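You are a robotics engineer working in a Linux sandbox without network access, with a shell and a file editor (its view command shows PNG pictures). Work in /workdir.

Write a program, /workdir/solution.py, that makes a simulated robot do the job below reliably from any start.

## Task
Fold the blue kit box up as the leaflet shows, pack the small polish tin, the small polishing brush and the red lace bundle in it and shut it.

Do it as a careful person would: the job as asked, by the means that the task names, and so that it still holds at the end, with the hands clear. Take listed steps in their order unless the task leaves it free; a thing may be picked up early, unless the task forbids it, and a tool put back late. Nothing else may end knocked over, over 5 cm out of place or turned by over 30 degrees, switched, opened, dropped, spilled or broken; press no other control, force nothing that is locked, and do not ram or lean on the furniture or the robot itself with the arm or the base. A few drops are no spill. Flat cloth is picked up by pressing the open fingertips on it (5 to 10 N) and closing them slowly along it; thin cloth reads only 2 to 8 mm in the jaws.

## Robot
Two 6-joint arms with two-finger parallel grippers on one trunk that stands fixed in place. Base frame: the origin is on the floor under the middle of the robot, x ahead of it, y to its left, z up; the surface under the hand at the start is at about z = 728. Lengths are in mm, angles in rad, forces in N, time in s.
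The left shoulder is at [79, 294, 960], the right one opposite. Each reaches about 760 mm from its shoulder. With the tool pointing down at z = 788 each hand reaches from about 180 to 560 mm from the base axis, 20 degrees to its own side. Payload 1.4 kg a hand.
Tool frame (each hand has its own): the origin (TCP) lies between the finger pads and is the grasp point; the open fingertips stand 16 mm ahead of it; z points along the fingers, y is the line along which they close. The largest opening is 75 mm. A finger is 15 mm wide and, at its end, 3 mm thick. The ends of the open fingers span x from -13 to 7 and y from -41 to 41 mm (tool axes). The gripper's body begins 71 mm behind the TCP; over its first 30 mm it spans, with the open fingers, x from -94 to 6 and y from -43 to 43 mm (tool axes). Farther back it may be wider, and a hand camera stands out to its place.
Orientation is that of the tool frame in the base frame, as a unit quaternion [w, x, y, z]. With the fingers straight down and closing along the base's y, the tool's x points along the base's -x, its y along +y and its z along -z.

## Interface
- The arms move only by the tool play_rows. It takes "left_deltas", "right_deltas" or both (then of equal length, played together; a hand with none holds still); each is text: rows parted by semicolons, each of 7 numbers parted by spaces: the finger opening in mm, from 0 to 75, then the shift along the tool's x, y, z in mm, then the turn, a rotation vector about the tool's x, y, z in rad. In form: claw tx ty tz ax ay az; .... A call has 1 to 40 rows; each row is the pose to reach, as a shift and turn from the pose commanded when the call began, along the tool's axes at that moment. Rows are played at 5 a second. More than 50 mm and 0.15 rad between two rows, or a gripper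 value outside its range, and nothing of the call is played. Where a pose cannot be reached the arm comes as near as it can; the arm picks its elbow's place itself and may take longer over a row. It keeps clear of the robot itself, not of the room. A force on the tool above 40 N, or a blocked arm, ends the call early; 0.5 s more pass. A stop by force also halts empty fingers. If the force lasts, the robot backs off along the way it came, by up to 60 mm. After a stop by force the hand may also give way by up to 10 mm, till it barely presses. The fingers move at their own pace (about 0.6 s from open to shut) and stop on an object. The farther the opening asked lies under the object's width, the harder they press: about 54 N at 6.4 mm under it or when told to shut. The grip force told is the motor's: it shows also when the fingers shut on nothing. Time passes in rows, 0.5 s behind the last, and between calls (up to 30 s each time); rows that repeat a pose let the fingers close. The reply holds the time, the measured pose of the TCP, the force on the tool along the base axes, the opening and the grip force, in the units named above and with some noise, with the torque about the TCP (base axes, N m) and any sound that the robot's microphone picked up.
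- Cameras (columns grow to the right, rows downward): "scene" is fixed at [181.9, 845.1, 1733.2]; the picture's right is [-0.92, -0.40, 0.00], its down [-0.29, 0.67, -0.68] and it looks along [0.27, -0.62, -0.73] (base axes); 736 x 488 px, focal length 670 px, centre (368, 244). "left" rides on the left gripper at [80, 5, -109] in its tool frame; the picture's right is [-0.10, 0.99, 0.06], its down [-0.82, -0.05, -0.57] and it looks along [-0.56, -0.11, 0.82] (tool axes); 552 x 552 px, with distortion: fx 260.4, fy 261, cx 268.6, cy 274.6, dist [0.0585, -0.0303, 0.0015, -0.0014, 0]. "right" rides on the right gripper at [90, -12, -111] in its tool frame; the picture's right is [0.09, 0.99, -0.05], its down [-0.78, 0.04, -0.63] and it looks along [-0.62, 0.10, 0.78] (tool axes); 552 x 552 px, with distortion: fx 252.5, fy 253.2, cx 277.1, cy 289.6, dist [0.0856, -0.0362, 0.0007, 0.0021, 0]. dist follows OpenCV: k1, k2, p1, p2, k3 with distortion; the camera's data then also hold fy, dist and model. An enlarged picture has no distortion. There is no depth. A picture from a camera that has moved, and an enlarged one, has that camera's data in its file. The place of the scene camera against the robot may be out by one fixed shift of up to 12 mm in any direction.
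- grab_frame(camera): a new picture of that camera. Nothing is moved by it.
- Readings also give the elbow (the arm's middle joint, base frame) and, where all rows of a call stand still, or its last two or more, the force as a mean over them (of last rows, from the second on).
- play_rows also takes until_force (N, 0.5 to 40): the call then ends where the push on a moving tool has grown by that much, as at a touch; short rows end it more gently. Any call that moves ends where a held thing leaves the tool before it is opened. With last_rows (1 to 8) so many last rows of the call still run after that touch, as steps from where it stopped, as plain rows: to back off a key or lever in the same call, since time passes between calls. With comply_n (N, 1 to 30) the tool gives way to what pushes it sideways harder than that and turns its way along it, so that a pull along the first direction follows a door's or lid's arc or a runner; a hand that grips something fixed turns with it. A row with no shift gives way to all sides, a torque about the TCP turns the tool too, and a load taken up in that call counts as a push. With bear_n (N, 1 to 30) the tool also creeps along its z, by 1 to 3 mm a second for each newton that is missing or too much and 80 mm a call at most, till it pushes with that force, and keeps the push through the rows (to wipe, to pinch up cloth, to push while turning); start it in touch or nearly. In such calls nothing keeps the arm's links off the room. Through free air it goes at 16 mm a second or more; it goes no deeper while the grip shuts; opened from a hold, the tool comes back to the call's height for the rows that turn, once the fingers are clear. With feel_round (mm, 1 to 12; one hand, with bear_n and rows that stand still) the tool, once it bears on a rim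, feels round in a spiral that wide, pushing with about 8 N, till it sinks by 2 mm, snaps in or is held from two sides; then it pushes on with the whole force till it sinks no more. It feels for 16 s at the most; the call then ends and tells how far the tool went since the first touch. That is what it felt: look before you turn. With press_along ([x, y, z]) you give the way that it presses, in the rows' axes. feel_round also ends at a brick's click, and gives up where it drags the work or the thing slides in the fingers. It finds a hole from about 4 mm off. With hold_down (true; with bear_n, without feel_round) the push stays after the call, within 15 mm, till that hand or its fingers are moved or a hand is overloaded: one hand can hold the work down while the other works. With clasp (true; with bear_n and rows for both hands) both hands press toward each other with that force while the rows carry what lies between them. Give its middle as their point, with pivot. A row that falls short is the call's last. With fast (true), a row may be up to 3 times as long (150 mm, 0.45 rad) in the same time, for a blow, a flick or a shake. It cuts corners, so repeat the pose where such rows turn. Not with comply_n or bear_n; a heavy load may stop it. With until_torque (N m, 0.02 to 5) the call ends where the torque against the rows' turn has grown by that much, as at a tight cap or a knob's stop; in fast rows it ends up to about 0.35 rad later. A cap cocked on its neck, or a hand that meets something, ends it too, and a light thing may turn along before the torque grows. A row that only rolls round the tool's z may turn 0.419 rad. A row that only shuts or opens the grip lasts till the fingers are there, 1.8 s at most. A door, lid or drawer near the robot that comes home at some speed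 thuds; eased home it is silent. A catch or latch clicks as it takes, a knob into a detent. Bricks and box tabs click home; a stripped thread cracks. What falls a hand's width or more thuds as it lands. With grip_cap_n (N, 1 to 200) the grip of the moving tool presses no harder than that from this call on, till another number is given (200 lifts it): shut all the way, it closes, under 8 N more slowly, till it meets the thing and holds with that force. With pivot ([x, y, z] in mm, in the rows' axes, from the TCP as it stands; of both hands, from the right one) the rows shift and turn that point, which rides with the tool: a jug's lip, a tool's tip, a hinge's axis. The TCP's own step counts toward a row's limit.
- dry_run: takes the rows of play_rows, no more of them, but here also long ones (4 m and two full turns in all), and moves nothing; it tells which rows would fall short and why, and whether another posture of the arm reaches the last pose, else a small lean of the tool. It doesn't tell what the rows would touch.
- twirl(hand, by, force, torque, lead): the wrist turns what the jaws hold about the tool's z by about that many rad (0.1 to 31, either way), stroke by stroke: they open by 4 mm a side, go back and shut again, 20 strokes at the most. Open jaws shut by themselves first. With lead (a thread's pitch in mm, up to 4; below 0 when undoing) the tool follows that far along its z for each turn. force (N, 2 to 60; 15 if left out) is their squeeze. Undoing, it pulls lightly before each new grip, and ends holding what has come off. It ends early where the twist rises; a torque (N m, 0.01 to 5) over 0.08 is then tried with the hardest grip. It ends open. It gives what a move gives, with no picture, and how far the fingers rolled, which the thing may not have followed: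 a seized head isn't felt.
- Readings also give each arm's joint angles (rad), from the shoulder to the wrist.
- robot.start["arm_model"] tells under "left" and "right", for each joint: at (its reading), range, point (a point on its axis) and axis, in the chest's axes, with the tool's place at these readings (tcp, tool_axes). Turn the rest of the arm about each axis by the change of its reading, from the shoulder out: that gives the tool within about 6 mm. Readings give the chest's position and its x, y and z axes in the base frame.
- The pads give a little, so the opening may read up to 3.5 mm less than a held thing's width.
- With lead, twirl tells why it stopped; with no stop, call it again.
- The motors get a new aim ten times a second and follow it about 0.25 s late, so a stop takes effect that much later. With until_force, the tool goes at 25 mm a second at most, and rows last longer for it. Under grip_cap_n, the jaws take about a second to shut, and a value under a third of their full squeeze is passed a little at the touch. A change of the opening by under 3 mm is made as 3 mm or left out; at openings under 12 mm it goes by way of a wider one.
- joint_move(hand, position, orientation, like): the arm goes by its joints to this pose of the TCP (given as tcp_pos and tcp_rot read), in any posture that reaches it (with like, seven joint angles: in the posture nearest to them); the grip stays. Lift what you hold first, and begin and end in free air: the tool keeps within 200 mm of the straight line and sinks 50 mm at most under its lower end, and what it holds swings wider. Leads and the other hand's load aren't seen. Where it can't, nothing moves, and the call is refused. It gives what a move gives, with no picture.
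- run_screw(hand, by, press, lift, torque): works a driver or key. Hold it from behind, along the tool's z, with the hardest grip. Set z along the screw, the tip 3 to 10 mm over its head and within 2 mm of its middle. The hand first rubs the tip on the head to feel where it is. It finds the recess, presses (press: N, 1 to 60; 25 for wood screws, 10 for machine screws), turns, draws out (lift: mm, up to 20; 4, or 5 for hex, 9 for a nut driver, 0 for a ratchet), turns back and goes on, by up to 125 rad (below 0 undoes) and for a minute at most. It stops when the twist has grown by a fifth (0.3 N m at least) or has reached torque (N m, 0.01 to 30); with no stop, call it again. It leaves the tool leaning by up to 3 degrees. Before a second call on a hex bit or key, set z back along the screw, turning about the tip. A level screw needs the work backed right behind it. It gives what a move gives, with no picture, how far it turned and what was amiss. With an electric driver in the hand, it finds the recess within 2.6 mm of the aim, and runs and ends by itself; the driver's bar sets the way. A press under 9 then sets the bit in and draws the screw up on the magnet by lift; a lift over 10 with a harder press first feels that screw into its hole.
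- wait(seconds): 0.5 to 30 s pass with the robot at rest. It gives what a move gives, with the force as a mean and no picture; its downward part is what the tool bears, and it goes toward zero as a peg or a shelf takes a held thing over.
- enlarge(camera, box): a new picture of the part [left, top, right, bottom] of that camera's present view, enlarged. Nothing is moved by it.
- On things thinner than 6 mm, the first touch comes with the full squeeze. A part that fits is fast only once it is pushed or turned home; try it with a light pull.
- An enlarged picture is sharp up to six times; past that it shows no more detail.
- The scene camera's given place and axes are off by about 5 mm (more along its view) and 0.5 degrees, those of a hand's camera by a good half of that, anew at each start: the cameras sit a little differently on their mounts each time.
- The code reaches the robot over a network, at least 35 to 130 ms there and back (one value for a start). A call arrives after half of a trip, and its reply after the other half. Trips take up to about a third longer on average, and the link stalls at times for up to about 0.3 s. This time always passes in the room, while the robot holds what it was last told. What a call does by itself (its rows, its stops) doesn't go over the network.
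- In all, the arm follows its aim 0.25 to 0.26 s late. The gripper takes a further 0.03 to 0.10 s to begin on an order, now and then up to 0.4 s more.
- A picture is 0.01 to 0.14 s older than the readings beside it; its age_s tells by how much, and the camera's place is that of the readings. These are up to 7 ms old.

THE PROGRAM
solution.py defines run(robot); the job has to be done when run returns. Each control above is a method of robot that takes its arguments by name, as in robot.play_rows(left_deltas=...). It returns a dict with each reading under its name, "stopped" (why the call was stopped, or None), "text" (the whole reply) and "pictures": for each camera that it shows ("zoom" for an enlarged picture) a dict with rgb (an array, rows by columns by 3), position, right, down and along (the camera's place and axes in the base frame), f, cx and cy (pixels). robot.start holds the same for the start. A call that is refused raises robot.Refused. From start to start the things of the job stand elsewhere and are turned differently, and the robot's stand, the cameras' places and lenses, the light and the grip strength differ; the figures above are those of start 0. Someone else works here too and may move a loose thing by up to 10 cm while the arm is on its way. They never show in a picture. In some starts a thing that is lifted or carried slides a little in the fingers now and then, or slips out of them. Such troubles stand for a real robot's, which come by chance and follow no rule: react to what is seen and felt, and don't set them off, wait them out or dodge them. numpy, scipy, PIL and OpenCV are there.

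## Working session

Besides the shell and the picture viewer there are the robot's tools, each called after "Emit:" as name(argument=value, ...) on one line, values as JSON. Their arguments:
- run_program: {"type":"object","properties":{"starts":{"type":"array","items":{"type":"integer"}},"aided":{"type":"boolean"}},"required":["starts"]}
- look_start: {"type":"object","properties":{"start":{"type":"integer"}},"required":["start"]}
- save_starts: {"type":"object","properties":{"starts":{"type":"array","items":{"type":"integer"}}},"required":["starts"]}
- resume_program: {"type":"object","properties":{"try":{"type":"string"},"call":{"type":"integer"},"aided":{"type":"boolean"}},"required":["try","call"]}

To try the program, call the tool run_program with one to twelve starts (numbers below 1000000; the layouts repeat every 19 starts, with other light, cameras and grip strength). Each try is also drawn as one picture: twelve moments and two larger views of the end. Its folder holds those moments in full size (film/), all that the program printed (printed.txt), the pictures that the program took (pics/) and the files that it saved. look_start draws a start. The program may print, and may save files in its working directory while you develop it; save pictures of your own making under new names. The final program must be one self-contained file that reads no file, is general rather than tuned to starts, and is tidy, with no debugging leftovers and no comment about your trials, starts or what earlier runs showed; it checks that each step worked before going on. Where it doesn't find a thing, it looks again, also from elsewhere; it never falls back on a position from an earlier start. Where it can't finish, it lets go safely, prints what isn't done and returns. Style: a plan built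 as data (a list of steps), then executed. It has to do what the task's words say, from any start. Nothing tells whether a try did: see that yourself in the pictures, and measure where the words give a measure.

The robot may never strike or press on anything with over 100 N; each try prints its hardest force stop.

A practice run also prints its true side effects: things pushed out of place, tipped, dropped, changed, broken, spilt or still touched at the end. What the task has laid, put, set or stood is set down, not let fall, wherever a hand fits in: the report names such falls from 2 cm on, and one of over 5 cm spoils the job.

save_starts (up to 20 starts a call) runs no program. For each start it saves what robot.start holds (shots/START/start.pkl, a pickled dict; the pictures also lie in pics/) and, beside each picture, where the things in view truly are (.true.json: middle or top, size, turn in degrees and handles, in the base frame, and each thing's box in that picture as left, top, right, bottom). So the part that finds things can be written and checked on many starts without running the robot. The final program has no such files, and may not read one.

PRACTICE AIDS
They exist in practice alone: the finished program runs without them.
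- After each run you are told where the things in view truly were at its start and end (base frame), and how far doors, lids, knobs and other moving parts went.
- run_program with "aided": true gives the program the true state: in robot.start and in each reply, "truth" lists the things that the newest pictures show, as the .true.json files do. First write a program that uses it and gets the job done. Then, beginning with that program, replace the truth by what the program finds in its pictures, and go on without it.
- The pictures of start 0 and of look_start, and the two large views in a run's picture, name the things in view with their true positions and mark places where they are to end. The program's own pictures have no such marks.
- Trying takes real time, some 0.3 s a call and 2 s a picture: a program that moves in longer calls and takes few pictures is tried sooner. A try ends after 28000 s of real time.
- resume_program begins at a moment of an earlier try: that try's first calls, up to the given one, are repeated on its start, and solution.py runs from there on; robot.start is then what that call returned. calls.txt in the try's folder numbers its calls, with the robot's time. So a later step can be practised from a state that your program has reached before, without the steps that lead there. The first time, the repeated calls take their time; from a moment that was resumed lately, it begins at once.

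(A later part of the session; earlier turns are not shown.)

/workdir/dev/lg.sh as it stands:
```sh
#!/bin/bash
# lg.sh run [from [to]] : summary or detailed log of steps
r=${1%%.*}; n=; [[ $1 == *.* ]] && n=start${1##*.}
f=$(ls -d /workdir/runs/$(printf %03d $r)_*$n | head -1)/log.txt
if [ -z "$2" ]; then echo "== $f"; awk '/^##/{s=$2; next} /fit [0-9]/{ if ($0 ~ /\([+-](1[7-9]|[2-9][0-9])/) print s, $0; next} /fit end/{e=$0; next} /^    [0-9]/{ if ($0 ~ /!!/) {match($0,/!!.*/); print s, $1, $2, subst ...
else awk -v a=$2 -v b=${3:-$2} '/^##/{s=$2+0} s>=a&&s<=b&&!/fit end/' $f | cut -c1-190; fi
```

Emit:
run_program(starts=[224,243,211,222,209,212,221,227], aided=true)

```text
start 224: the program ran to its end; ended at 1188 s after 496 calls; force stops 0; side effects: none; picture: runs/078_start224/film.png
truly, at the start (base frame, mm): blue kit box middle [463.0, -5.0, 739.0], turned -92.0 degrees; small polish tin middle [688.0, 190.0, 747.0], turned 60.0 degrees; blue kit box inside top [465.0, -5.0, 741.0], turned -92.0 degrees; small polishing brush middle [452.0, 231.0, 749.0], turned 128.0 degrees; red lace bundle middle [455.0, -267.0, 747.0], turned -139.0 degrees; blue kit box left front ear middle [376.0, 118.0, 739.0], turned to -0.0 degrees (shut 90.0, open 0.0); blue kit box left side middle [468.0, 114.0, 739.0], turned to 0.0 degrees (shut 90.0, open 0.0); blue kit box wall top middle [348.0, 0.0, 739.0], turned to -0.0 degrees (shut 90.0, open 0.0); blue kit box inner wall middle [323.0, 1.0, 739.0], turned to 0.0 degrees (shut 90.0, open 0.0); blue kit box front wall middle [374.0, -1.0, 739.0], turned to -0.0 degrees (shut 90.0, open 0.0); blue kit box right front ear middle [367.0, -120.0, 739.0], turned to -0.0 degrees (shut 90.0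, open 0.0); blue kit box left back ear middle [556.0, 111.0, 739.0], turned to 0.0 degrees (shut 90.0, open 0.0); blue kit box right side middle [458.0, -124.0, 739.0], turned to 0.0 degrees (shut 90.0, open 0.0); blue kit box back wall middle [552.0, -8.0, 739.0], turned to -0.0 degrees (shut 90.0, open 0.0); blue kit box left lid wing middle [643.0, 97.0, 739.0], turned to 0.0 degrees (shut 90.0, open 0.0); blue kit box right back ear middle [547.0, -127.0, 739.0], turned to 0.0 degrees (shut 90.0, open 0.0)
truly, at the end (base frame, mm): blue kit box middle [404.0, 11.0, 739.0], turned -90.0 degrees; blue kit box inside top [406.0, 11.0, 741.0], turned -90.0 degrees; shaped foam pad middle [389.0, -423.0, 743.0], turned 19.0 degrees; blue kit box left side middle [404.0, 108.0, 762.0], turned to 89.5 degrees (shut 90.0, open 0.0); blue kit box left lid wing middle [408.0, 100.0, 766.0], turned to 99.3 degrees (shut 90.0, open 0.0); small white sole middle [475.0, -512.0, 743.0], turned 43.0 degrees; blue kit box left front ear middle [340.0, 79.0, 762.0], turned to 89.6 degrees (shut 90.0, open 0.0); blue kit box right side middle [404.0, -86.0, 762.0], turned to 89.6 degrees (shut 90.0, open 0.0); blue kit box right lid wing middle [409.0, -80.0, 765.0], turned to 93.6 degrees (shut 90.0, open 0.0); red lock pin middle [312.0, -585.0, 747.0], turned -54.0 degrees; blue kit box wall top middle [340.0, 11.0, 784.0], turned to 88.2 degrees (shut 90.0, open 0.0); blue kit box front wall middle [337.0, 11.0, 762.0], turned to 89.3 degrees (shut 90.0, open 0.0); blue kit box lid flap middle [349.0, 11.0, 762.0], turned to 85.2 degrees (shut 90.0, open 0.0); blue kit box lid middle [411.0, 11.0, 782.0], turned to 94.4 degrees (shut 90.0, open 0.0); blue kit box back wall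 middle [472.0, 11.0, 762.0], turned to 87.3 degrees (shut 90.0, open 0.0); cross beam middle [345.0, -727.0, 753.0], turned -96.0 degrees
truly, parts that move: blue kit box left front ear turns from 90 (shut) to 0 (open) degrees: -0 at the start, -27.5 to 151.4 on the way, 89.6 at the end; blue kit box left side turns from 90 (shut) to 0 (open) degrees: 0 at the start, 0 to 145.9 on the way, 89.5 at the end; blue kit box wall top turns from 90 (shut) to 0 (open) degrees: -0 at the start, -0 to 98.7 on the way, 88.2 at the end; blue kit box inner wall turns from 90 (shut) to 0 (open) degrees: 0 at the start, 0 to 108.7 on the way, 90.9 at the end; blue kit box front wall turns from 90 (shut) to 0 (open) degrees: -0 at the start, -0.1 to 90.8 on the way, 89.3 at the end; blue kit box right front ear turns from 90 (shut) to 0 (open) degrees: -0 at the start, -26 to 152.9 on the way, 89.6 at the end; blue kit box left back ear turns from 90 (shut) to 0 (open) degrees: 0 at the start, -27.5 to 154.1 on the way, 89.4 at the end; blue kit box right side turns from 90 (shut) to 0 (open) degrees: 0 at the start, 0 to 145.4 on the way, 89.6 at the end
The box is folded, packed and shut.

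start 243: the program ran to its end; ended at 1337 s after 548 calls; force stops 0; side effects: none; picture: runs/078_start243/film.png
truly, at the start (base frame, mm): blue kit box middle [463.0, -5.0, 739.0], turned -92.0 degrees; small polish tin middle [688.0, 190.0, 747.0], turned 60.0 degrees; blue kit box inside top [465.0, -5.0, 741.0], turned -92.0 degrees; small polishing brush middle [452.0, 231.0, 749.0], turned 128.0 degrees; red lace bundle middle [455.0, -267.0, 747.0], turned -139.0 degrees; blue kit box right front ear middle [367.0, -120.0, 739.0], turned to -0.0 degrees (shut 90.0, open 0.0); blue kit box inner wall middle [323.0, 1.0, 739.0], turned to 0.0 degrees (shut 90.0, open 0.0); blue kit box wall top middle [348.0, 0.0, 739.0], turned to -0.0 degrees (shut 90.0, open 0.0); blue kit box front wall middle [374.0, -1.0, 739.0], turned to -0.0 degrees (shut 90.0, open 0.0); blue kit box right side middle [458.0, -124.0, 739.0], turned to 0.0 degrees (shut 90.0, open 0.0); blue kit box right back ear middle [547.0, -127.0, 739.0], turned to 0.0 degrees (shut 90.0, open 0.0); blue kit box left front ear middle [376.0, 118.0, 739.0], turned to -0.0 degrees (shut 90.0, open 0.0); blue kit box back wall middle [552.0, -8.0, 739.0], turned to -0.0 degrees (shut 90.0, open 0.0); blue kit box left side middle [468.0, 115.0, 739.0], turned to 0.0 degrees (shut 90.0, open 0.0); shaped foam pad middle [389.0, -422.0, 743.0], turned 19.0 degrees; blue kit box right lid wing middle [635.0, -120.0, 739.0], turned to 0.0 degrees (shut 90.0, open 0.0)
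truly, at the end (base frame, mm): blue kit box middle [405.0, 12.0, 739.0], turned -88.0 degrees; blue kit box inside top [407.0, 12.0, 741.0], turned -88.0 degrees; shaped foam pad middle [389.0, -422.0, 743.0], turned 19.0 degrees; blue kit box left side middle [402.0, 108.0, 762.0], turned to 89.7 degrees (shut 90.0, open 0.0); blue kit box left lid wing middle [407.0, 101.0, 764.0], turned to 99.3 degrees (shut 90.0, open 0.0); small white sole middle [475.0, -511.0, 743.0], turned 43.0 degrees; blue kit box right side middle [408.0, -85.0, 762.0], turned to 90.0 degrees (shut 90.0, open 0.0); blue kit box left front ear middle [339.0, 78.0, 762.0], turned to 89.6 degrees (shut 90.0, open 0.0); blue kit box right lid wing middle [413.0, -77.0, 764.0], turned to 99.2 degrees (shut 90.0, open 0.0); red lock pin middle [312.0, -585.0, 747.0], turned -53.0 degrees; blue kit box wall top middle [341.0, 10.0, 784.0], turned to 89.0 degrees (shut 90.0, open 0.0); blue kit box front wall middle [338.0, 10.0, 762.0], turned to 89.3 degrees (shut 90.0, open 0.0); blue kit box lid flap middle [350.0, 10.0, 760.0], turned to 84.2 degrees (shut 90.0, open 0.0); blue kit box lid middle [412.0, 12.0, 781.0], turned to 95.3 degrees (shut 90.0, open 0.0); blue kit box back wall middle [472.0, 14.0, 762.0], turned to 87.4 degrees (shut 90.0, open 0.0); cross beam middle [346.0, -727.0, 753.0], turned -96.0 degrees
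truly, parts that move: blue kit box right front ear turns from 90 (shut) to 0 (open) degrees: -0 at the start, -26.8 to 149.6 on the way, 89.6 at the end; blue kit box inner wall turns from 90 (shut) to 0 (open) degrees: 0 at the start, 0 to 108.4 on the way, 90.1 at the end; blue kit box wall top turns from 90 (shut) to 0 (open) degrees: -0 at the start, -0 to 98.7 on the way, 89 at the end; blue kit box front wall turns from 90 (shut) to 0 (open) degrees: -0 at the start, -0 to 91.2 on the way, 89.3 at the end; blue kit box right side turns from 90 (shut) to 0 (open) degrees: 0 at the start, 0 to 145.7 on the way, 90 at the end; blue kit box right back ear turns from 90 (shut) to 0 (open) degrees: 0 at the start, -26.8 to 157.6 on the way, 89.4 at the end; blue kit box left front ear turns from 90 (shut) to 0 (open) degrees: -0 at the start, -19.4 to 153 on the way, 89.6 at the end; blue kit box back wall turns from 90 (shut) to 0 (open) degrees: -0 at the start, -0.4 to 90.6 on the way, 87.4 at the end
roll the front wall over and lock it: a move was cut short (right hand out of reach, approached as far as the arm can: row 1 (row 1: the arm can't take that pose from this posture; short by 0.0 mm and 0.07 rad))
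The box is folded, packed and shut.

start 211: the program ran to its end; ended at 1238 s after 509 calls; force stops 0; side effects: none; picture: runs/078_start211/film.png
truly, at the start (base frame, mm): blue kit box middle [401.0, -146.0, 736.0], turned -111.0 degrees; small polish tin middle [619.0, -14.0, 744.0], turned 15.0 degrees; blue kit box inside top [403.0, -146.0, 737.0], turned -111.0 degrees; small polishing brush middle [365.0, -393.0, 745.0], turned -65.0 degrees; red lace bundle middle [469.0, 147.0, 743.0], turned 63.0 degrees; blue kit box right front ear middle [273.0, -223.0, 736.0], turned to -0.0 degrees (shut 90.0, open 0.0); blue kit box right side middle [358.0, -257.0, 736.0], turned to 0.0 degrees (shut 90.0, open 0.0); blue kit box right back ear middle [441.0, -288.0, 736.0], turned to 0.0 degrees (shut 90.0, open 0.0); blue kit box front wall middle [318.0, -113.0, 736.0], turned to -0.0 degrees (shut 90.0, open 0.0); blue kit box wall top middle [294.0, -104.0, 736.0], turned to -0.0 degrees (shut 90.0, open 0.0); blue kit box inner wall middle [270.0, -95.0, 736.0], turned to -0.0 degrees (shut 90.0, open 0.0); blue kit box back wall middle [485.0, -178.0, 736.0], turned to -0.0 degrees (shut 90.0, open 0.0); shaped foam pad middle [386.0, -492.0, 739.0], turned 10.0 degrees; blue kit box right lid wing middle [526.0, -310.0, 736.0], turned to 0.0 degrees (shut 90.0, open 0.0); blue kit box left front ear middle [359.0, -1.0, 736.0], turned to -0.0 degrees (shut 90.0, open 0.0); blue kit box left side middle [444.0, -34.0, 736.0], turned to 0.0 degrees (shut 90.0, open 0.0)
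truly, at the end (base frame, mm): blue kit box middle [396.0, 9.0, 736.0], turned -90.0 degrees; blue kit box inside top [397.0, 9.0, 737.0], turned -90.0 degrees; shaped foam pad middle [386.0, -492.0, 739.0], turned 10.0 degrees; blue kit box left side middle [395.0, 105.0, 758.0], turned to 89.5 degrees (shut 90.0, open 0.0); blue kit box left lid wing middle [400.0, 99.0, 762.0], turned to 94.3 degrees (shut 90.0, open 0.0); blue kit box left front ear middle [332.0, 77.0, 758.0], turned to 89.6 degrees (shut 90.0, open 0.0); blue kit box right side middle [396.0, -88.0, 758.0], turned to 89.6 degrees (shut 90.0, open 0.0); blue kit box right lid wing middle [401.0, -81.0, 762.0], turned to 99.3 degrees (shut 90.0, open 0.0); red lock pin middle [227.0, -616.0, 743.0], turned -97.0 degrees; blue kit box wall top middle [332.0, 9.0, 781.0], turned to 88.6 degrees (shut 90.0, open 0.0); blue kit box front wall middle [329.0, 9.0, 758.0], turned to 89.3 degrees (shut 90.0, open 0.0); blue kit box lid flap middle [340.0, 9.0, 759.0], turned to 85.5 degrees (shut 90.0, open 0.0); blue kit box lid middle [403.0, 9.0, 779.0], turned to 94.1 degrees (shut 90.0, open 0.0); small white sole middle [389.0, -646.0, 739.0], turned -19.0 degrees; blue kit box back wall middle [463.0, 9.0, 758.0], turned to 87.3 degrees (shut 90.0, open 0.0)
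truly, parts that move: blue kit box right front ear turns from 90 (shut) to 0 (open) degrees: -0 at the start, -27.9 to 152.1 on the way, 89.6 at the end; blue kit box right side turns from 90 (shut) to 0 (open) degrees: 0 at the start, 0 to 146.5 on the way, 89.6 at the end; blue kit box right back ear turns from 90 (shut) to 0 (open) degrees: 0 at the start, -27.9 to 156.3 on the way, 89.4 at the end; blue kit box front wall turns from 90 (shut) to 0 (open) degrees: -0 at the start, -0 to 91.3 on the way, 89.3 at the end; blue kit box wall top turns from 90 (shut) to 0 (open) degrees: -0 at the start, -0 to 98.6 on the way, 88.6 at the end; blue kit box inner wall turns from 90 (shut) to 0 (open) degrees: -0 at the start, -0 to 108.3 on the way, 90.5 at the end; blue kit box back wall turns from 90 (shut) to 0 (open) degrees: -0 at the start, -0.3 to 90.6 on the way, 87.3 at the end; blue kit box right lid wing turns from 90 (shut) to 0 (open) degrees: 0 at the start, 0 to 172 on the way, 99.3 at the end
The box is folded, packed and shut.

start 222: the program ran to its end; ended at 1291 s after 544 calls; force stops 0; side effects: none; picture: runs/078_start222/film.png
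truly, at the start (base frame, mm): blue kit box middle [421.0, 99.0, 728.0], turned -144.0 degrees; small polish tin middle [624.0, 235.0, 736.0], turned -142.0 degrees; blue kit box inside top [422.0, 98.0, 729.0], turned -144.0 degrees; small polishing brush middle [331.0, -139.0, 737.0], turned -26.0 degrees; red lace bundle middle [494.0, 296.0, 735.0], turned 109.0 degrees; blue kit box right side middle [324.0, 29.0, 728.0], turned to 0.0 degrees (shut 90.0, open 0.0); blue kit box right back ear middle [377.0, -43.0, 728.0], turned to 0.0 degrees (shut 90.0, open 0.0); blue kit box right front ear middle [270.0, 103.0, 728.0], turned to -0.0 degrees (shut 90.0, open 0.0); blue kit box inner wall middle [337.0, 213.0, 728.0], turned to 0.0 degrees (shut 90.0, open 0.0); blue kit box wall top middle [352.0, 192.0, 728.0], turned to -0.0 degrees (shut 90.0, open 0.0); blue kit box right lid wing middle [437.0, -107.0, 728.0], turned to 0.0 degrees (shut 90.0, open 0.0); blue kit box front wall middle [368.0, 171.0, 728.0], turned to -0.0 degrees (shut 90.0, open 0.0); blue kit box back wall middle [473.0, 27.0, 728.0], turned to -0.0 degrees (shut 90.0, open 0.0); blue kit box left front ear middle [462.0, 244.0, 728.0], turned to -0.0 degrees (shut 90.0, open 0.0); blue kit box lid middle [523.0, -40.0, 728.0], turned to -0.0 degrees (shut 90.0, open 0.0); blue kit box left side middle [517.0, 170.0, 728.0], turned to 0.0 degrees (shut 90.0, open 0.0)
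truly, at the end (base frame, mm): blue kit box middle [386.0, 16.0, 728.0], turned -90.0 degrees; blue kit box inside top [387.0, 16.0, 729.0], turned -90.0 degrees; small white sole middle [399.0, -447.0, 731.0], turned -47.0 degrees; shaped foam pad middle [469.0, -333.0, 731.0], turned -12.0 degrees; red lock pin middle [286.0, -530.0, 735.0], turned -90.0 degrees; blue kit box left side middle [385.0, 113.0, 751.0], turned to 89.3 degrees (shut 90.0, open 0.0); blue kit box left lid wing middle [390.0, 106.0, 755.0], turned to 96.1 degrees (shut 90.0, open 0.0); blue kit box left front ear middle [322.0, 84.0, 751.0], turned to 89.6 degrees (shut 90.0, open 0.0); blue kit box right side middle [386.0, -80.0, 751.0], turned to 89.9 degrees (shut 90.0, open 0.0); blue kit box right lid wing middle [391.0, -74.0, 755.0], turned to 94.4 degrees (shut 90.0, open 0.0); blue kit box wall top middle [322.0, 16.0, 773.0], turned to 88.8 degrees (shut 90.0, open 0.0); blue kit box lid flap middle [330.0, 16.0, 753.0], turned to 85.9 degrees (shut 90.0, open 0.0); blue kit box front wall middle [319.0, 16.0, 751.0], turned to 89.3 degrees (shut 90.0, open 0.0); blue kit box lid middle [393.0, 16.0, 772.0], turned to 93.6 degrees (shut 90.0, open 0.0); blue kit box back wall middle [453.0, 16.0, 751.0], turned to 87.3 degrees (shut 90.0, open 0.0); cross beam middle [350.0, -675.0, 742.0], turned -92.0 degrees
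truly, parts that move: blue kit box right side turns from 90 (shut) to 0 (open) degrees: 0 at the start, 0 to 145.2 on the way, 89.9 at the end; blue kit box right back ear turns from 90 (shut) to 0 (open) degrees: 0 at the start, -25.3 to 158.2 on the way, 89.9 at the end; blue kit box right front ear turns from 90 (shut) to 0 (open) degrees: -0 at the start, -25.4 to 150.2 on the way, 89.6 at the end; blue kit box inner wall turns from 90 (shut) to 0 (open) degrees: 0 at the start, 0 to 108.5 on the way, 90.3 at the end; blue kit box wall top turns from 90 (shut) to 0 (open) degrees: -0 at the start, -0 to 98 on the way, 88.8 at the end; blue kit box right lid wing turns from 90 (shut) to 0 (open) degrees: 0 at the start, 0 to 163.6 on the way, 94.4 at the end; blue kit box front wall turns from 90 (shut) to 0 (open) degrees: -0 at the start, -0 to 90.7 on the way, 89.3 at the end; blue kit box back wall turns from 90 (shut) to 0 (open) degrees: -0 at the start, -0.4 to 90.6 on the way, 87.3 at the end
The box is folded, packed and shut.

start 209: the program ran to its end; ended at 1277 s after 540 calls; force stops 0; side effects: none; picture: runs/078_start209/film.png
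truly, at the start (base frame, mm): blue kit box middle [490.0, 49.0, 730.0], turned -58.0 degrees; small polish tin middle [587.0, 336.0, 738.0], turned 116.0 degrees; blue kit box inside top [491.0, 50.0, 731.0], turned -58.0 degrees; small polishing brush middle [352.0, -152.0, 739.0], turned -122.0 degrees; red lace bundle middle [429.0, 255.0, 737.0], turned 124.0 degrees; blue kit box left side middle [426.0, 150.0, 730.0], turned to 0.0 degrees (shut 90.0, open 0.0); blue kit box inner wall middle [371.0, -26.0, 730.0], turned to 0.0 degrees (shut 90.0, open 0.0); blue kit box left front ear middle [348.0, 100.0, 730.0], turned to -0.0 degrees (shut 90.0, open 0.0); blue kit box wall top middle [393.0, -13.0, 730.0], turned to -0.0 degrees (shut 90.0, open 0.0); blue kit box front wall middle [414.0, 1.0, 730.0], turned to -0.0 degrees (shut 90.0, open 0.0); blue kit box left back ear middle [501.0, 197.0, 730.0], turned to 0.0 degrees (shut 90.0, open 0.0); blue kit box right front ear middle [476.0, -100.0, 730.0], turned to -0.0 degrees (shut 90.0, open 0.0); blue kit box left lid wing middle [580.0, 235.0, 730.0], turned to 0.0 degrees (shut 90.0, open 0.0); blue kit box back wall middle [565.0, 97.0, 730.0], turned to -0.0 degrees (shut 90.0, open 0.0); blue kit box right side middle [554.0, -51.0, 730.0], turned to 0.0 degrees (shut 90.0, open 0.0); blue kit box lid middle [636.0, 142.0, 730.0], turned to -0.0 degrees (shut 90.0, open 0.0)
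truly, at the end (base frame, mm): blue kit box middle [387.0, 1.0, 730.0], turned -91.0 degrees; blue kit box inside top [389.0, 1.0, 731.0], turned -91.0 degrees; red lock pin middle [288.0, -543.0, 737.0], turned -100.0 degrees; shaped foam pad middle [496.0, -303.0, 733.0], turned -23.0 degrees; blue kit box left side middle [388.0, 98.0, 752.0], turned to 89.9 degrees (shut 90.0, open 0.0); small white sole middle [484.0, -453.0, 733.0], turned 1.0 degrees; blue kit box left lid wing middle [393.0, 91.0, 757.0], turned to 98.7 degrees (shut 90.0, open 0.0); blue kit box left front ear middle [325.0, 70.0, 752.0], turned to 89.6 degrees (shut 90.0, open 0.0); blue kit box right side middle [385.0, -96.0, 752.0], turned to 89.4 degrees (shut 90.0, open 0.0); blue kit box right lid wing middle [390.0, -89.0, 757.0], turned to 95.6 degrees (shut 90.0, open 0.0); blue kit box wall top middle [323.0, 2.0, 775.0], turned to 88.8 degrees (shut 90.0, open 0.0); blue kit box lid flap middle [332.0, 2.0, 754.0], turned to 85.8 degrees (shut 90.0, open 0.0); blue kit box front wall middle [320.0, 2.0, 752.0], turned to 89.3 degrees (shut 90.0, open 0.0); blue kit box lid middle [394.0, 1.0, 774.0], turned to 93.8 degrees (shut 90.0, open 0.0); cross beam middle [344.0, -652.0, 744.0], turned -96.0 degrees; blue kit box back wall middle [455.0, 0.0, 752.0], turned to 87.3 degrees (shut 90.0, open 0.0)
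truly, parts that move: blue kit box left side turns from 90 (shut) to 0 (open) degrees: 0 at the start, 0 to 145.9 on the way, 89.9 at the end; blue kit box inner wall turns from 90 (shut) to 0 (open) degrees: 0 at the start, 0 to 109.4 on the way, 90.3 at the end; blue kit box left front ear turns from 90 (shut) to 0 (open) degrees: -0 at the start, -27.3 to 154.4 on the way, 89.6 at the end; blue kit box wall top turns from 90 (shut) to 0 (open) degrees: -0 at the start, -0 to 98.5 on the way, 88.8 at the end; blue kit box front wall turns from 90 (shut) to 0 (open) degrees: -0 at the start, -0 to 90.7 on the way, 89.3 at the end; blue kit box left back ear turns from 90 (shut) to 0 (open) degrees: 0 at the start, -27.3 to 156 on the way, 89.4 at the end; blue kit box right front ear turns from 90 (shut) to 0 (open) degrees: -0 at the start, -27.9 to 152.6 on the way, 89.6 at the end; blue kit box left lid wing turns from 90 (shut) to 0 (open) degrees: 0 at the start, 0 to 171.7 on the way, 98.7 at the end
set the lace bundle out of the way: the lace bundle is not between the fingers
The box is folded, packed and shut.

start 212: the program ran to its end; ended at 1362 s after 601 calls; force stops 0; side effects: none; picture: runs/078_start212/film.png
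truly, at the start (base frame, mm): blue kit box middle [260.0, 155.0, 724.0], turned -75.0 degrees; small polish tin middle [292.0, 358.0, 732.0], turned -107.0 degrees; blue kit box inside top [262.0, 156.0, 725.0], turned -75.0 degrees; small polishing brush middle [301.0, -183.0, 733.0], turned -64.0 degrees; red lace bundle middle [550.0, 427.0, 731.0], turned -175.0 degrees; blue kit box right side middle [292.0, 41.0, 724.0], turned to 0.0 degrees (shut 90.0, open 0.0); blue kit box right front ear middle [203.0, 16.0, 724.0], turned to -0.0 degrees (shut 90.0, open 0.0); blue kit box right back ear middle [377.0, 64.0, 724.0], turned to 0.0 degrees (shut 90.0, open 0.0); blue kit box left side middle [229.0, 270.0, 724.0], turned to 0.0 degrees (shut 90.0, open 0.0); blue kit box left back ear middle [314.0, 294.0, 724.0], turned to 0.0 degrees (shut 90.0, open 0.0); blue kit box front wall middle [174.0, 132.0, 724.0], turned to -0.0 degrees (shut 90.0, open 0.0); blue kit box wall top middle [149.0, 125.0, 724.0], turned to -0.0 degrees (shut 90.0, open 0.0); blue kit box left front ear middle [140.0, 246.0, 724.0], turned to -0.0 degrees (shut 90.0, open 0.0); blue kit box back wall middle [346.0, 179.0, 724.0], turned to -0.0 degrees (shut 90.0, open 0.0); blue kit box inner wall middle [125.0, 118.0, 724.0], turned to -0.0 degrees (shut 90.0, open 0.0); blue kit box left lid wing middle [401.0, 307.0, 724.0], turned to 0.0 degrees (shut 90.0, open 0.0)
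truly, at the end (base frame, mm): blue kit box middle [341.0, 17.0, 724.0], turned -89.0 degrees; blue kit box inside top [343.0, 17.0, 725.0], turned -89.0 degrees; red lock pin middle [255.0, -380.0, 731.0], turned -101.0 degrees; shaped foam pad middle [397.0, -260.0, 727.0], turned 13.0 degrees; small white sole middle [420.0, -374.0, 727.0], turned -10.0 degrees; blue kit box left side middle [339.0, 114.0, 746.0], turned to 89.2 degrees (shut 90.0, open 0.0); blue kit box left lid wing middle [344.0, 108.0, 751.0], turned to 94.0 degrees (shut 90.0, open 0.0); blue kit box right side middle [343.0, -79.0, 746.0], turned to 89.6 degrees (shut 90.0, open 0.0); blue kit box left front ear middle [276.0, 84.0, 747.0], turned to 89.6 degrees (shut 90.0, open 0.0); blue kit box right lid wing middle [347.0, -73.0, 751.0], turned to 96.2 degrees (shut 90.0, open 0.0); cross beam middle [331.0, -592.0, 738.0], turned -85.0 degrees; blue kit box right front ear middle [279.0, -52.0, 746.0], turned to 89.6 degrees (shut 90.0, open 0.0); blue kit box wall top middle [277.0, 16.0, 769.0], turned to 88.7 degrees (shut 90.0, open 0.0); blue kit box lid middle [348.0, 17.0, 768.0], turned to 93.3 degrees (shut 90.0, open 0.0); blue kit box lid flap middle [286.0, 16.0, 749.0], turned to 86.2 degrees (shut 90.0, open 0.0); blue kit box front wall middle [274.0, 16.0, 746.0], turned to 89.3 degrees (shut 90.0, open 0.0)
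truly, parts that move: blue kit box right side turns from 90 (shut) to 0 (open) degrees: 0 at the start, 0 to 145.7 on the way, 89.6 at the end; blue kit box right front ear turns from 90 (shut) to 0 (open) degrees: -0 at the start, -27 to 152.3 on the way, 89.6 at the end; blue kit box right back ear turns from 90 (shut) to 0 (open) degrees: 0 at the start, -27 to 156.2 on the way, 89.4 at the end; blue kit box left side turns from 90 (shut) to 0 (open) degrees: 0 at the start, 0 to 146.5 on the way, 89.2 at the end; blue kit box left back ear turns from 90 (shut) to 0 (open) degrees: 0 at the start, -27.9 to 156.9 on the way, 89.4 at the end; blue kit box front wall turns from 90 (shut) to 0 (open) degrees: -0 at the start, -0 to 90.8 on the way, 89.3 at the end; blue kit box wall top turns from 90 (shut) to 0 (open) degrees: -0 at the start, -0 to 98 on the way, 88.7 at the end; blue kit box left front ear turns from 90 (shut) to 0 (open) degrees: -0 at the start, -27.9 to 153.4 on the way, 89.6 at the end
The box is folded, packed and shut.

start 221: the program ran to its end; ended at 1285 s after 572 calls; force stops 0; side effects: none; picture: runs/078_start221/film.png
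truly, at the start (base frame, mm): blue kit box middle [472.0, 213.0, 732.0], turned 98.0 degrees; small polish tin middle [265.0, 370.0, 740.0], turned 9.0 degrees; blue kit box inside top [471.0, 212.0, 733.0], turned 98.0 degrees; small polishing brush middle [424.0, -132.0, 741.0], turned 9.0 degrees; red lace bundle middle [535.0, 427.0, 739.0], turned -36.0 degrees; blue kit box left lid wing middle [313.0, 81.0, 732.0], turned to 0.0 degrees (shut 90.0, open 0.0); blue kit box left back ear middle [401.0, 83.0, 732.0], turned to 0.0 degrees (shut 90.0, open 0.0); blue kit box right lid wing middle [283.0, 296.0, 732.0], turned to 0.0 degrees (shut 90.0, open 0.0); blue kit box lid flap middle [222.0, 178.0, 732.0], turned to 0.0 degrees (shut 90.0, open 0.0); blue kit box lid middle [301.0, 189.0, 732.0], turned to -0.0 degrees (shut 90.0, open 0.0); blue kit box right back ear middle [368.0, 318.0, 732.0], turned to 0.0 degrees (shut 90.0, open 0.0); blue kit box back wall middle [384.0, 200.0, 732.0], turned to -0.0 degrees (shut 90.0, open 0.0); blue kit box left side middle [489.0, 94.0, 732.0], turned to 0.0 degrees (shut 90.0, open 0.0); blue kit box right side middle [456.0, 331.0, 732.0], turned to 0.0 degrees (shut 90.0, open 0.0); blue kit box right front ear middle [547.0, 343.0, 732.0], turned to -0.0 degrees (shut 90.0, open 0.0); shaped foam pad middle [464.0, -251.0, 735.0], turned 33.0 degrees
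truly, at the end (base frame, mm): blue kit box middle [387.0, 10.0, 732.0], turned -90.0 degrees; blue kit box inside top [388.0, 10.0, 733.0], turned -90.0 degrees; red lock pin middle [313.0, -345.0, 739.0], turned -48.0 degrees; shaped foam pad middle [464.0, -251.0, 735.0], turned 33.0 degrees; small white sole middle [519.0, -337.0, 735.0], turned 22.0 degrees; blue kit box left side middle [386.0, 106.0, 755.0], turned to 89.4 degrees (shut 90.0, open 0.0); cross beam middle [401.0, -546.0, 746.0], turned -86.0 degrees; blue kit box left lid wing middle [391.0, 99.0, 759.0], turned to 98.5 degrees (shut 90.0, open 0.0); blue kit box left front ear middle [323.0, 77.0, 755.0], turned to 89.6 degrees (shut 90.0, open 0.0); blue kit box right side middle [388.0, -87.0, 755.0], turned to 89.5 degrees (shut 90.0, open 0.0); blue kit box right lid wing middle [392.0, -81.0, 759.0], turned to 93.3 degrees (shut 90.0, open 0.0); blue kit box wall top middle [323.0, 9.0, 777.0], turned to 86.4 degrees (shut 90.0, open 0.0); blue kit box front wall middle [320.0, 9.0, 755.0], turned to 89.3 degrees (shut 90.0, open 0.0); blue kit box inner wall middle [327.0, 9.0, 755.0], turned to 92.6 degrees (shut 90.0, open 0.0); blue kit box lid flap middle [332.0, 9.0, 756.0], turned to 85.5 degrees (shut 90.0, open 0.0); blue kit box lid middle [394.0, 10.0, 775.0], turned to 94.1 degrees (shut 90.0, open 0.0)
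truly, parts that move: blue kit box left lid wing turns from 90 (shut) to 0 (open) degrees: 0 at the start, 0 to 172 on the way, 98.5 at the end; blue kit box left back ear turns from 90 (shut) to 0 (open) degrees: 0 at the start, -26 to 156.7 on the way, 89.4 at the end; blue kit box right lid wing turns from 90 (shut) to 0 (open) degrees: 0 at the start, 0 to 160.8 on the way, 93.3 at the end; blue kit box lid flap turns from 90 (shut) to 0 (open) degrees: 0 at the start, 0 to 118.7 on the way, 85.5 at the end; blue kit box lid turns from 90 (shut) to 0 (open) degrees: -0 at the start, -1.3 to 94.1 on the way, 94.1 at the end; blue kit box right back ear turns from 90 (shut) to 0 (open) degrees: 0 at the start, -24.4 to 157.4 on the way, 89.5 at the end; blue kit box back wall turns from 90 (shut) to 0 (open) degrees: -0 at the start, -0.1 to 90.6 on the way, 87.3 at the end; blue kit box left side turns from 90 (shut) to 0 (open) degrees: 0 at the start, 0 to 145.4 on the way, 89.4 at the end
The box is folded, packed and shut.

start 227: the program ran to its end; ended at 1409 s after 564 calls; force stops 0; side effects: none; picture: runs/078_start227/film.png
truly, at the start (base frame, mm): blue kit box middle [406.0, 29.0, 732.0], turned 74.0 degrees; small polish tin middle [579.0, 231.0, 740.0], turned 83.0 degrees; blue kit box inside top [404.0, 30.0, 734.0], turned 74.0 degrees; small polishing brush middle [676.0, 299.0, 742.0], turned 105.0 degrees; red lace bundle middle [459.0, -193.0, 740.0], turned -171.0 degrees; blue kit box left back ear middle [288.0, -60.0, 732.0], turned to 0.0 degrees (shut 90.0, open 0.0); blue kit box left side middle [373.0, -85.0, 732.0], turned to 0.0 degrees (shut 90.0, open 0.0); blue kit box left lid wing middle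 [207.0, -26.0, 732.0], turned to 0.0 degrees (shut 90.0, open 0.0); blue kit box left front ear middle [461.0, -111.0, 732.0], turned to 0.0 degrees (shut 90.0, open 0.0); blue kit box back wall middle [320.0, 54.0, 732.0], turned to 0.0 degrees (shut 90.0, open 0.0); blue kit box right lid wing middle [267.0, 183.0, 732.0], turned to 0.0 degrees (shut 90.0, open 0.0); blue kit box lid middle [239.0, 77.0, 732.0], turned to -0.0 degrees (shut 90.0, open 0.0); blue kit box right back ear middle [354.0, 168.0, 732.0], turned to 0.0 degrees (shut 90.0, open 0.0); blue kit box front wall middle [492.0, 4.0, 732.0], turned to 0.0 degrees (shut 90.0, open 0.0); blue kit box wall top middle [516.0, -3.0, 732.0], turned to 0.0 degrees (shut 90.0, open 0.0); shaped foam pad middle [434.0, -298.0, 736.0], turned 3.0 degrees
truly, at the end (base frame, mm): blue kit box middle [397.0, 5.0, 732.0], turned -92.0 degrees; blue kit box inside top [398.0, 5.0, 734.0], turned -92.0 degrees; red lock pin middle [284.0, -416.0, 740.0], turned -132.0 degrees; shaped foam pad middle [434.0, -298.0, 736.0], turned 3.0 degrees; small white sole middle [435.0, -421.0, 736.0], turned -5.0 degrees; blue kit box left side middle [399.0, 102.0, 755.0], turned to 89.5 degrees (shut 90.0, open 0.0); blue kit box left lid wing middle [404.0, 95.0, 759.0], turned to 99.3 degrees (shut 90.0, open 0.0); blue kit box left front ear middle [335.0, 75.0, 755.0], turned to 89.6 degrees (shut 90.0, open 0.0); blue kit box right side middle [394.0, -91.0, 755.0], turned to 89.6 degrees (shut 90.0, open 0.0); cross beam middle [326.0, -585.0, 746.0], turned -57.0 degrees; blue kit box right lid wing middle [399.0, -85.0, 759.0], turned to 96.3 degrees (shut 90.0, open 0.0); blue kit box wall top middle [333.0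, 7.0, 777.0], turned to 89.2 degrees (shut 90.0, open 0.0); blue kit box front wall middle [330.0, 7.0, 755.0], turned to 89.3 degrees (shut 90.0, open 0.0); blue kit box lid flap middle [342.0, 7.0, 756.0], turned to 85.6 degrees (shut 90.0, open 0.0); blue kit box lid middle [404.0, 5.0, 776.0], turned to 94.0 degrees (shut 90.0, open 0.0); blue kit box back wall middle [464.0, 4.0, 755.0], turned to 87.3 degrees (shut 90.0, open 0.0)
truly, parts that move: blue kit box left back ear turns from 90 (shut) to 0 (open) degrees: 0 at the start, -27 to 156.1 on the way, 89.4 at the end; blue kit box left side turns from 90 (shut) to 0 (open) degrees: 0 at the start, 0 to 145.8 on the way, 89.5 at the end; blue kit box left lid wing turns from 90 (shut) to 0 (open) degrees: 0 at the start, 0 to 172 on the way, 99.3 at the end; blue kit box left front ear turns from 90 (shut) to 0 (open) degrees: 0 at the start, -27.1 to 152.3 on the way, 89.6 at the end; blue kit box back wall turns from 90 (shut) to 0 (open) degrees: 0 at the start, -0.3 to 90.6 on the way, 87.3 at the end; blue kit box right lid wing turns from 90 (shut) to 0 (open) degrees: 0 at the start, 0 to 166.7 on the way, 96.3 at the end; blue kit box lid turns from 90 (shut) to 0 (open) degrees: -0 at the start, -1.8 to 94.2 on the way, 94 at the end; blue kit box right back ear turns from 90 (shut) to 0 (open) degrees: 0 at the start, -25.5 to 156.3 on the way, 89.4 at the end
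The box is folded, packed and shut.
```

```bash
cd /workdir && ls && ls bak src dev && wc -l src/*
```

```text
bak
dev
pics
runs
shots
solution.py
src
start0
bak:
a
b
c
d

dev:
close.pkl
core.py
ds.py
e1.py
e2.py
e3.py
ed.py
f.sh
fake.py
flat.py
hook.py
k.py
kin0.py
last.py
lg.sh
lib.py
lib0.py
mk.py
mk_old.py
mv1.py
old
p1.py
p2.py
p3.py
p4.py
t1.py
t10.py
t11.py
t12.py
t13.py
t14.py
t15.py
t16.py
t17.py
t18.py
t19.py
t2.py
t20.py
t21.py
t22.py
t23.py
t24.py
t25.py
t26.py
t27.py
t3.py
t30.py
t31.py
t32.out
t32.py
t33.py
t34.py
t35.py
t36.py
t37.py
t38.py
t39.py
t4.py
t5.py
t6.py
t7.py
t8.py
t9.py
things.pkl
tt.py
util.py
vis0.py
x0.py
x1.py
x2.py
x3.py
xq.py
y1.py

src:
a_core.py
b_box.py
c_view.py
d_things.py
e_job.py
f_carry.py
g_prepare.py
h_fold.py
i_shut.py
z_plan.py
   330 src/a_core.py
   147 src/b_box.py
   316 src/c_view.py
   181 src/d_things.py
   205 src/e_job.py
   192 src/f_carry.py
   188 src/g_prepare.py
   268 src/h_fold.py
   101 src/i_shut.py
    97 src/z_plan.py
  2025 total
```

```bash
cd /workdir && dev/lg.sh 78.209 1 3 | cut -c1-220 | head -120
```

```text
## 1 set the lace bundle out of the way t=22 cpu 34
    19 travel  l(209,58,67 lag -1,1,0 g75.0) r(221,-372,200 lag -1,0,-1 g0.0)
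  find lace bundle 1 (array([424., 263.]), 126) ([429.0, 255.0, 737.0], 124.0) [-5.  8.]
    21 travel  l(207,60,53 lag 1,0,-1 g55.0)
    22 take_hold  l(207,60,2 lag 0,0,0 g55.0)
    23 feel_tabl  l(207,61,-2 lag 1,-1,-6 F 0,0,-1 g54.9)
    24 take_hold  l(207,61,-1 lag 0,-1,0 g0.0)
set the lace bundle out of the way: the lace bundle is not between the fingers
    25 let_go  l(206,61,-1 lag 1,0,0 g0.0) r(222,-370,202 lag -1,-2,-2 g0.0)
    26 let_go  l(206,61,-1 lag 1,0,0 g0.0) r(222,-370,202 lag -1,-2,-2 g0.0)
    27 let_go  l(209,60,88 lag -1,1,2 g0.0) r(220,-373,236 lag 0,1,-1 g0.0)
    28 let_go  l(209,60,88 lag -1,1,2 g0.0) r(220,-373,236 lag 1,1,-1 g0.0)
    31 travel  l(118,-51,187 lag 1,1,2 g0.0) r(96,-195,189 lag 2,1,0 g0.0)
    34 travel  l(331,-4,201 lag -1,-2,-2 g0.0) r(223,-371,201 lag -4,-1,-2 g0.0)
    37 travel  l(323,133,224 lag -1,0,0 g0.0) r(343,-312,223 lag 0,1,1 g0.0)
    40 travel  l(250,239,229 lag 0,2,0 g0.0) r(415,-203,230 lag 1,1,-1 g0.0)
    43 travel  l(65,118,220 lag 2,1,-1 g0.0) r(230,-78,218 lag 3,-3,1 g0.0)
    46 travel  l(128,27,197 lag -1,0,2 g0.0) r(173,-175,196 lag -1,3,3 g0.0)
  find lace bundle 12 (array([479., 339.]), 136) ([486.0, 330.0, 737.0], 136.0) [-7.  9.]
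## 2 set the polishing brush out of the way t=96 cpu 37
    49 travel  r(96,-227,62 lag 0,3,5 g74.8) l(330,-5,202 lag 0,-1,-3 g0.0)
  find polishing brush 1 (array([ 361., -143.]), 58) ([352.0, -152.0, 739.0], -122.0) [9. 9.]
    51 travel  r(97,-217,52 lag 1,-3,0 g57.8)
    52 take_hold  r(97,-221,1 lag 1,2,1 g57.8)
    53 feel_tabl  r(97,-221,1 lag 1,2,-9 F 0,0,-1 g57.8)
    54 take_hold  r(96,-217,2 lag 2,-2,0 g29.1)
    55 travel  r(220,-310,33 lag 0,0,1 g29.1)
    56 set_down  r(219,-311,16 lag 0,1,2 g29.1)
    57 set_down  r(219,-311,0 lag 1,1,2 g29.1)
    58 set_down  r(221,-313,0 lag -1,3,2 g45.1)
    59 set_down  r(223,-309,62 lag -3,-1,0 g45.1)
## 3 set the polish tin out of the way t=121 cpu 38
```

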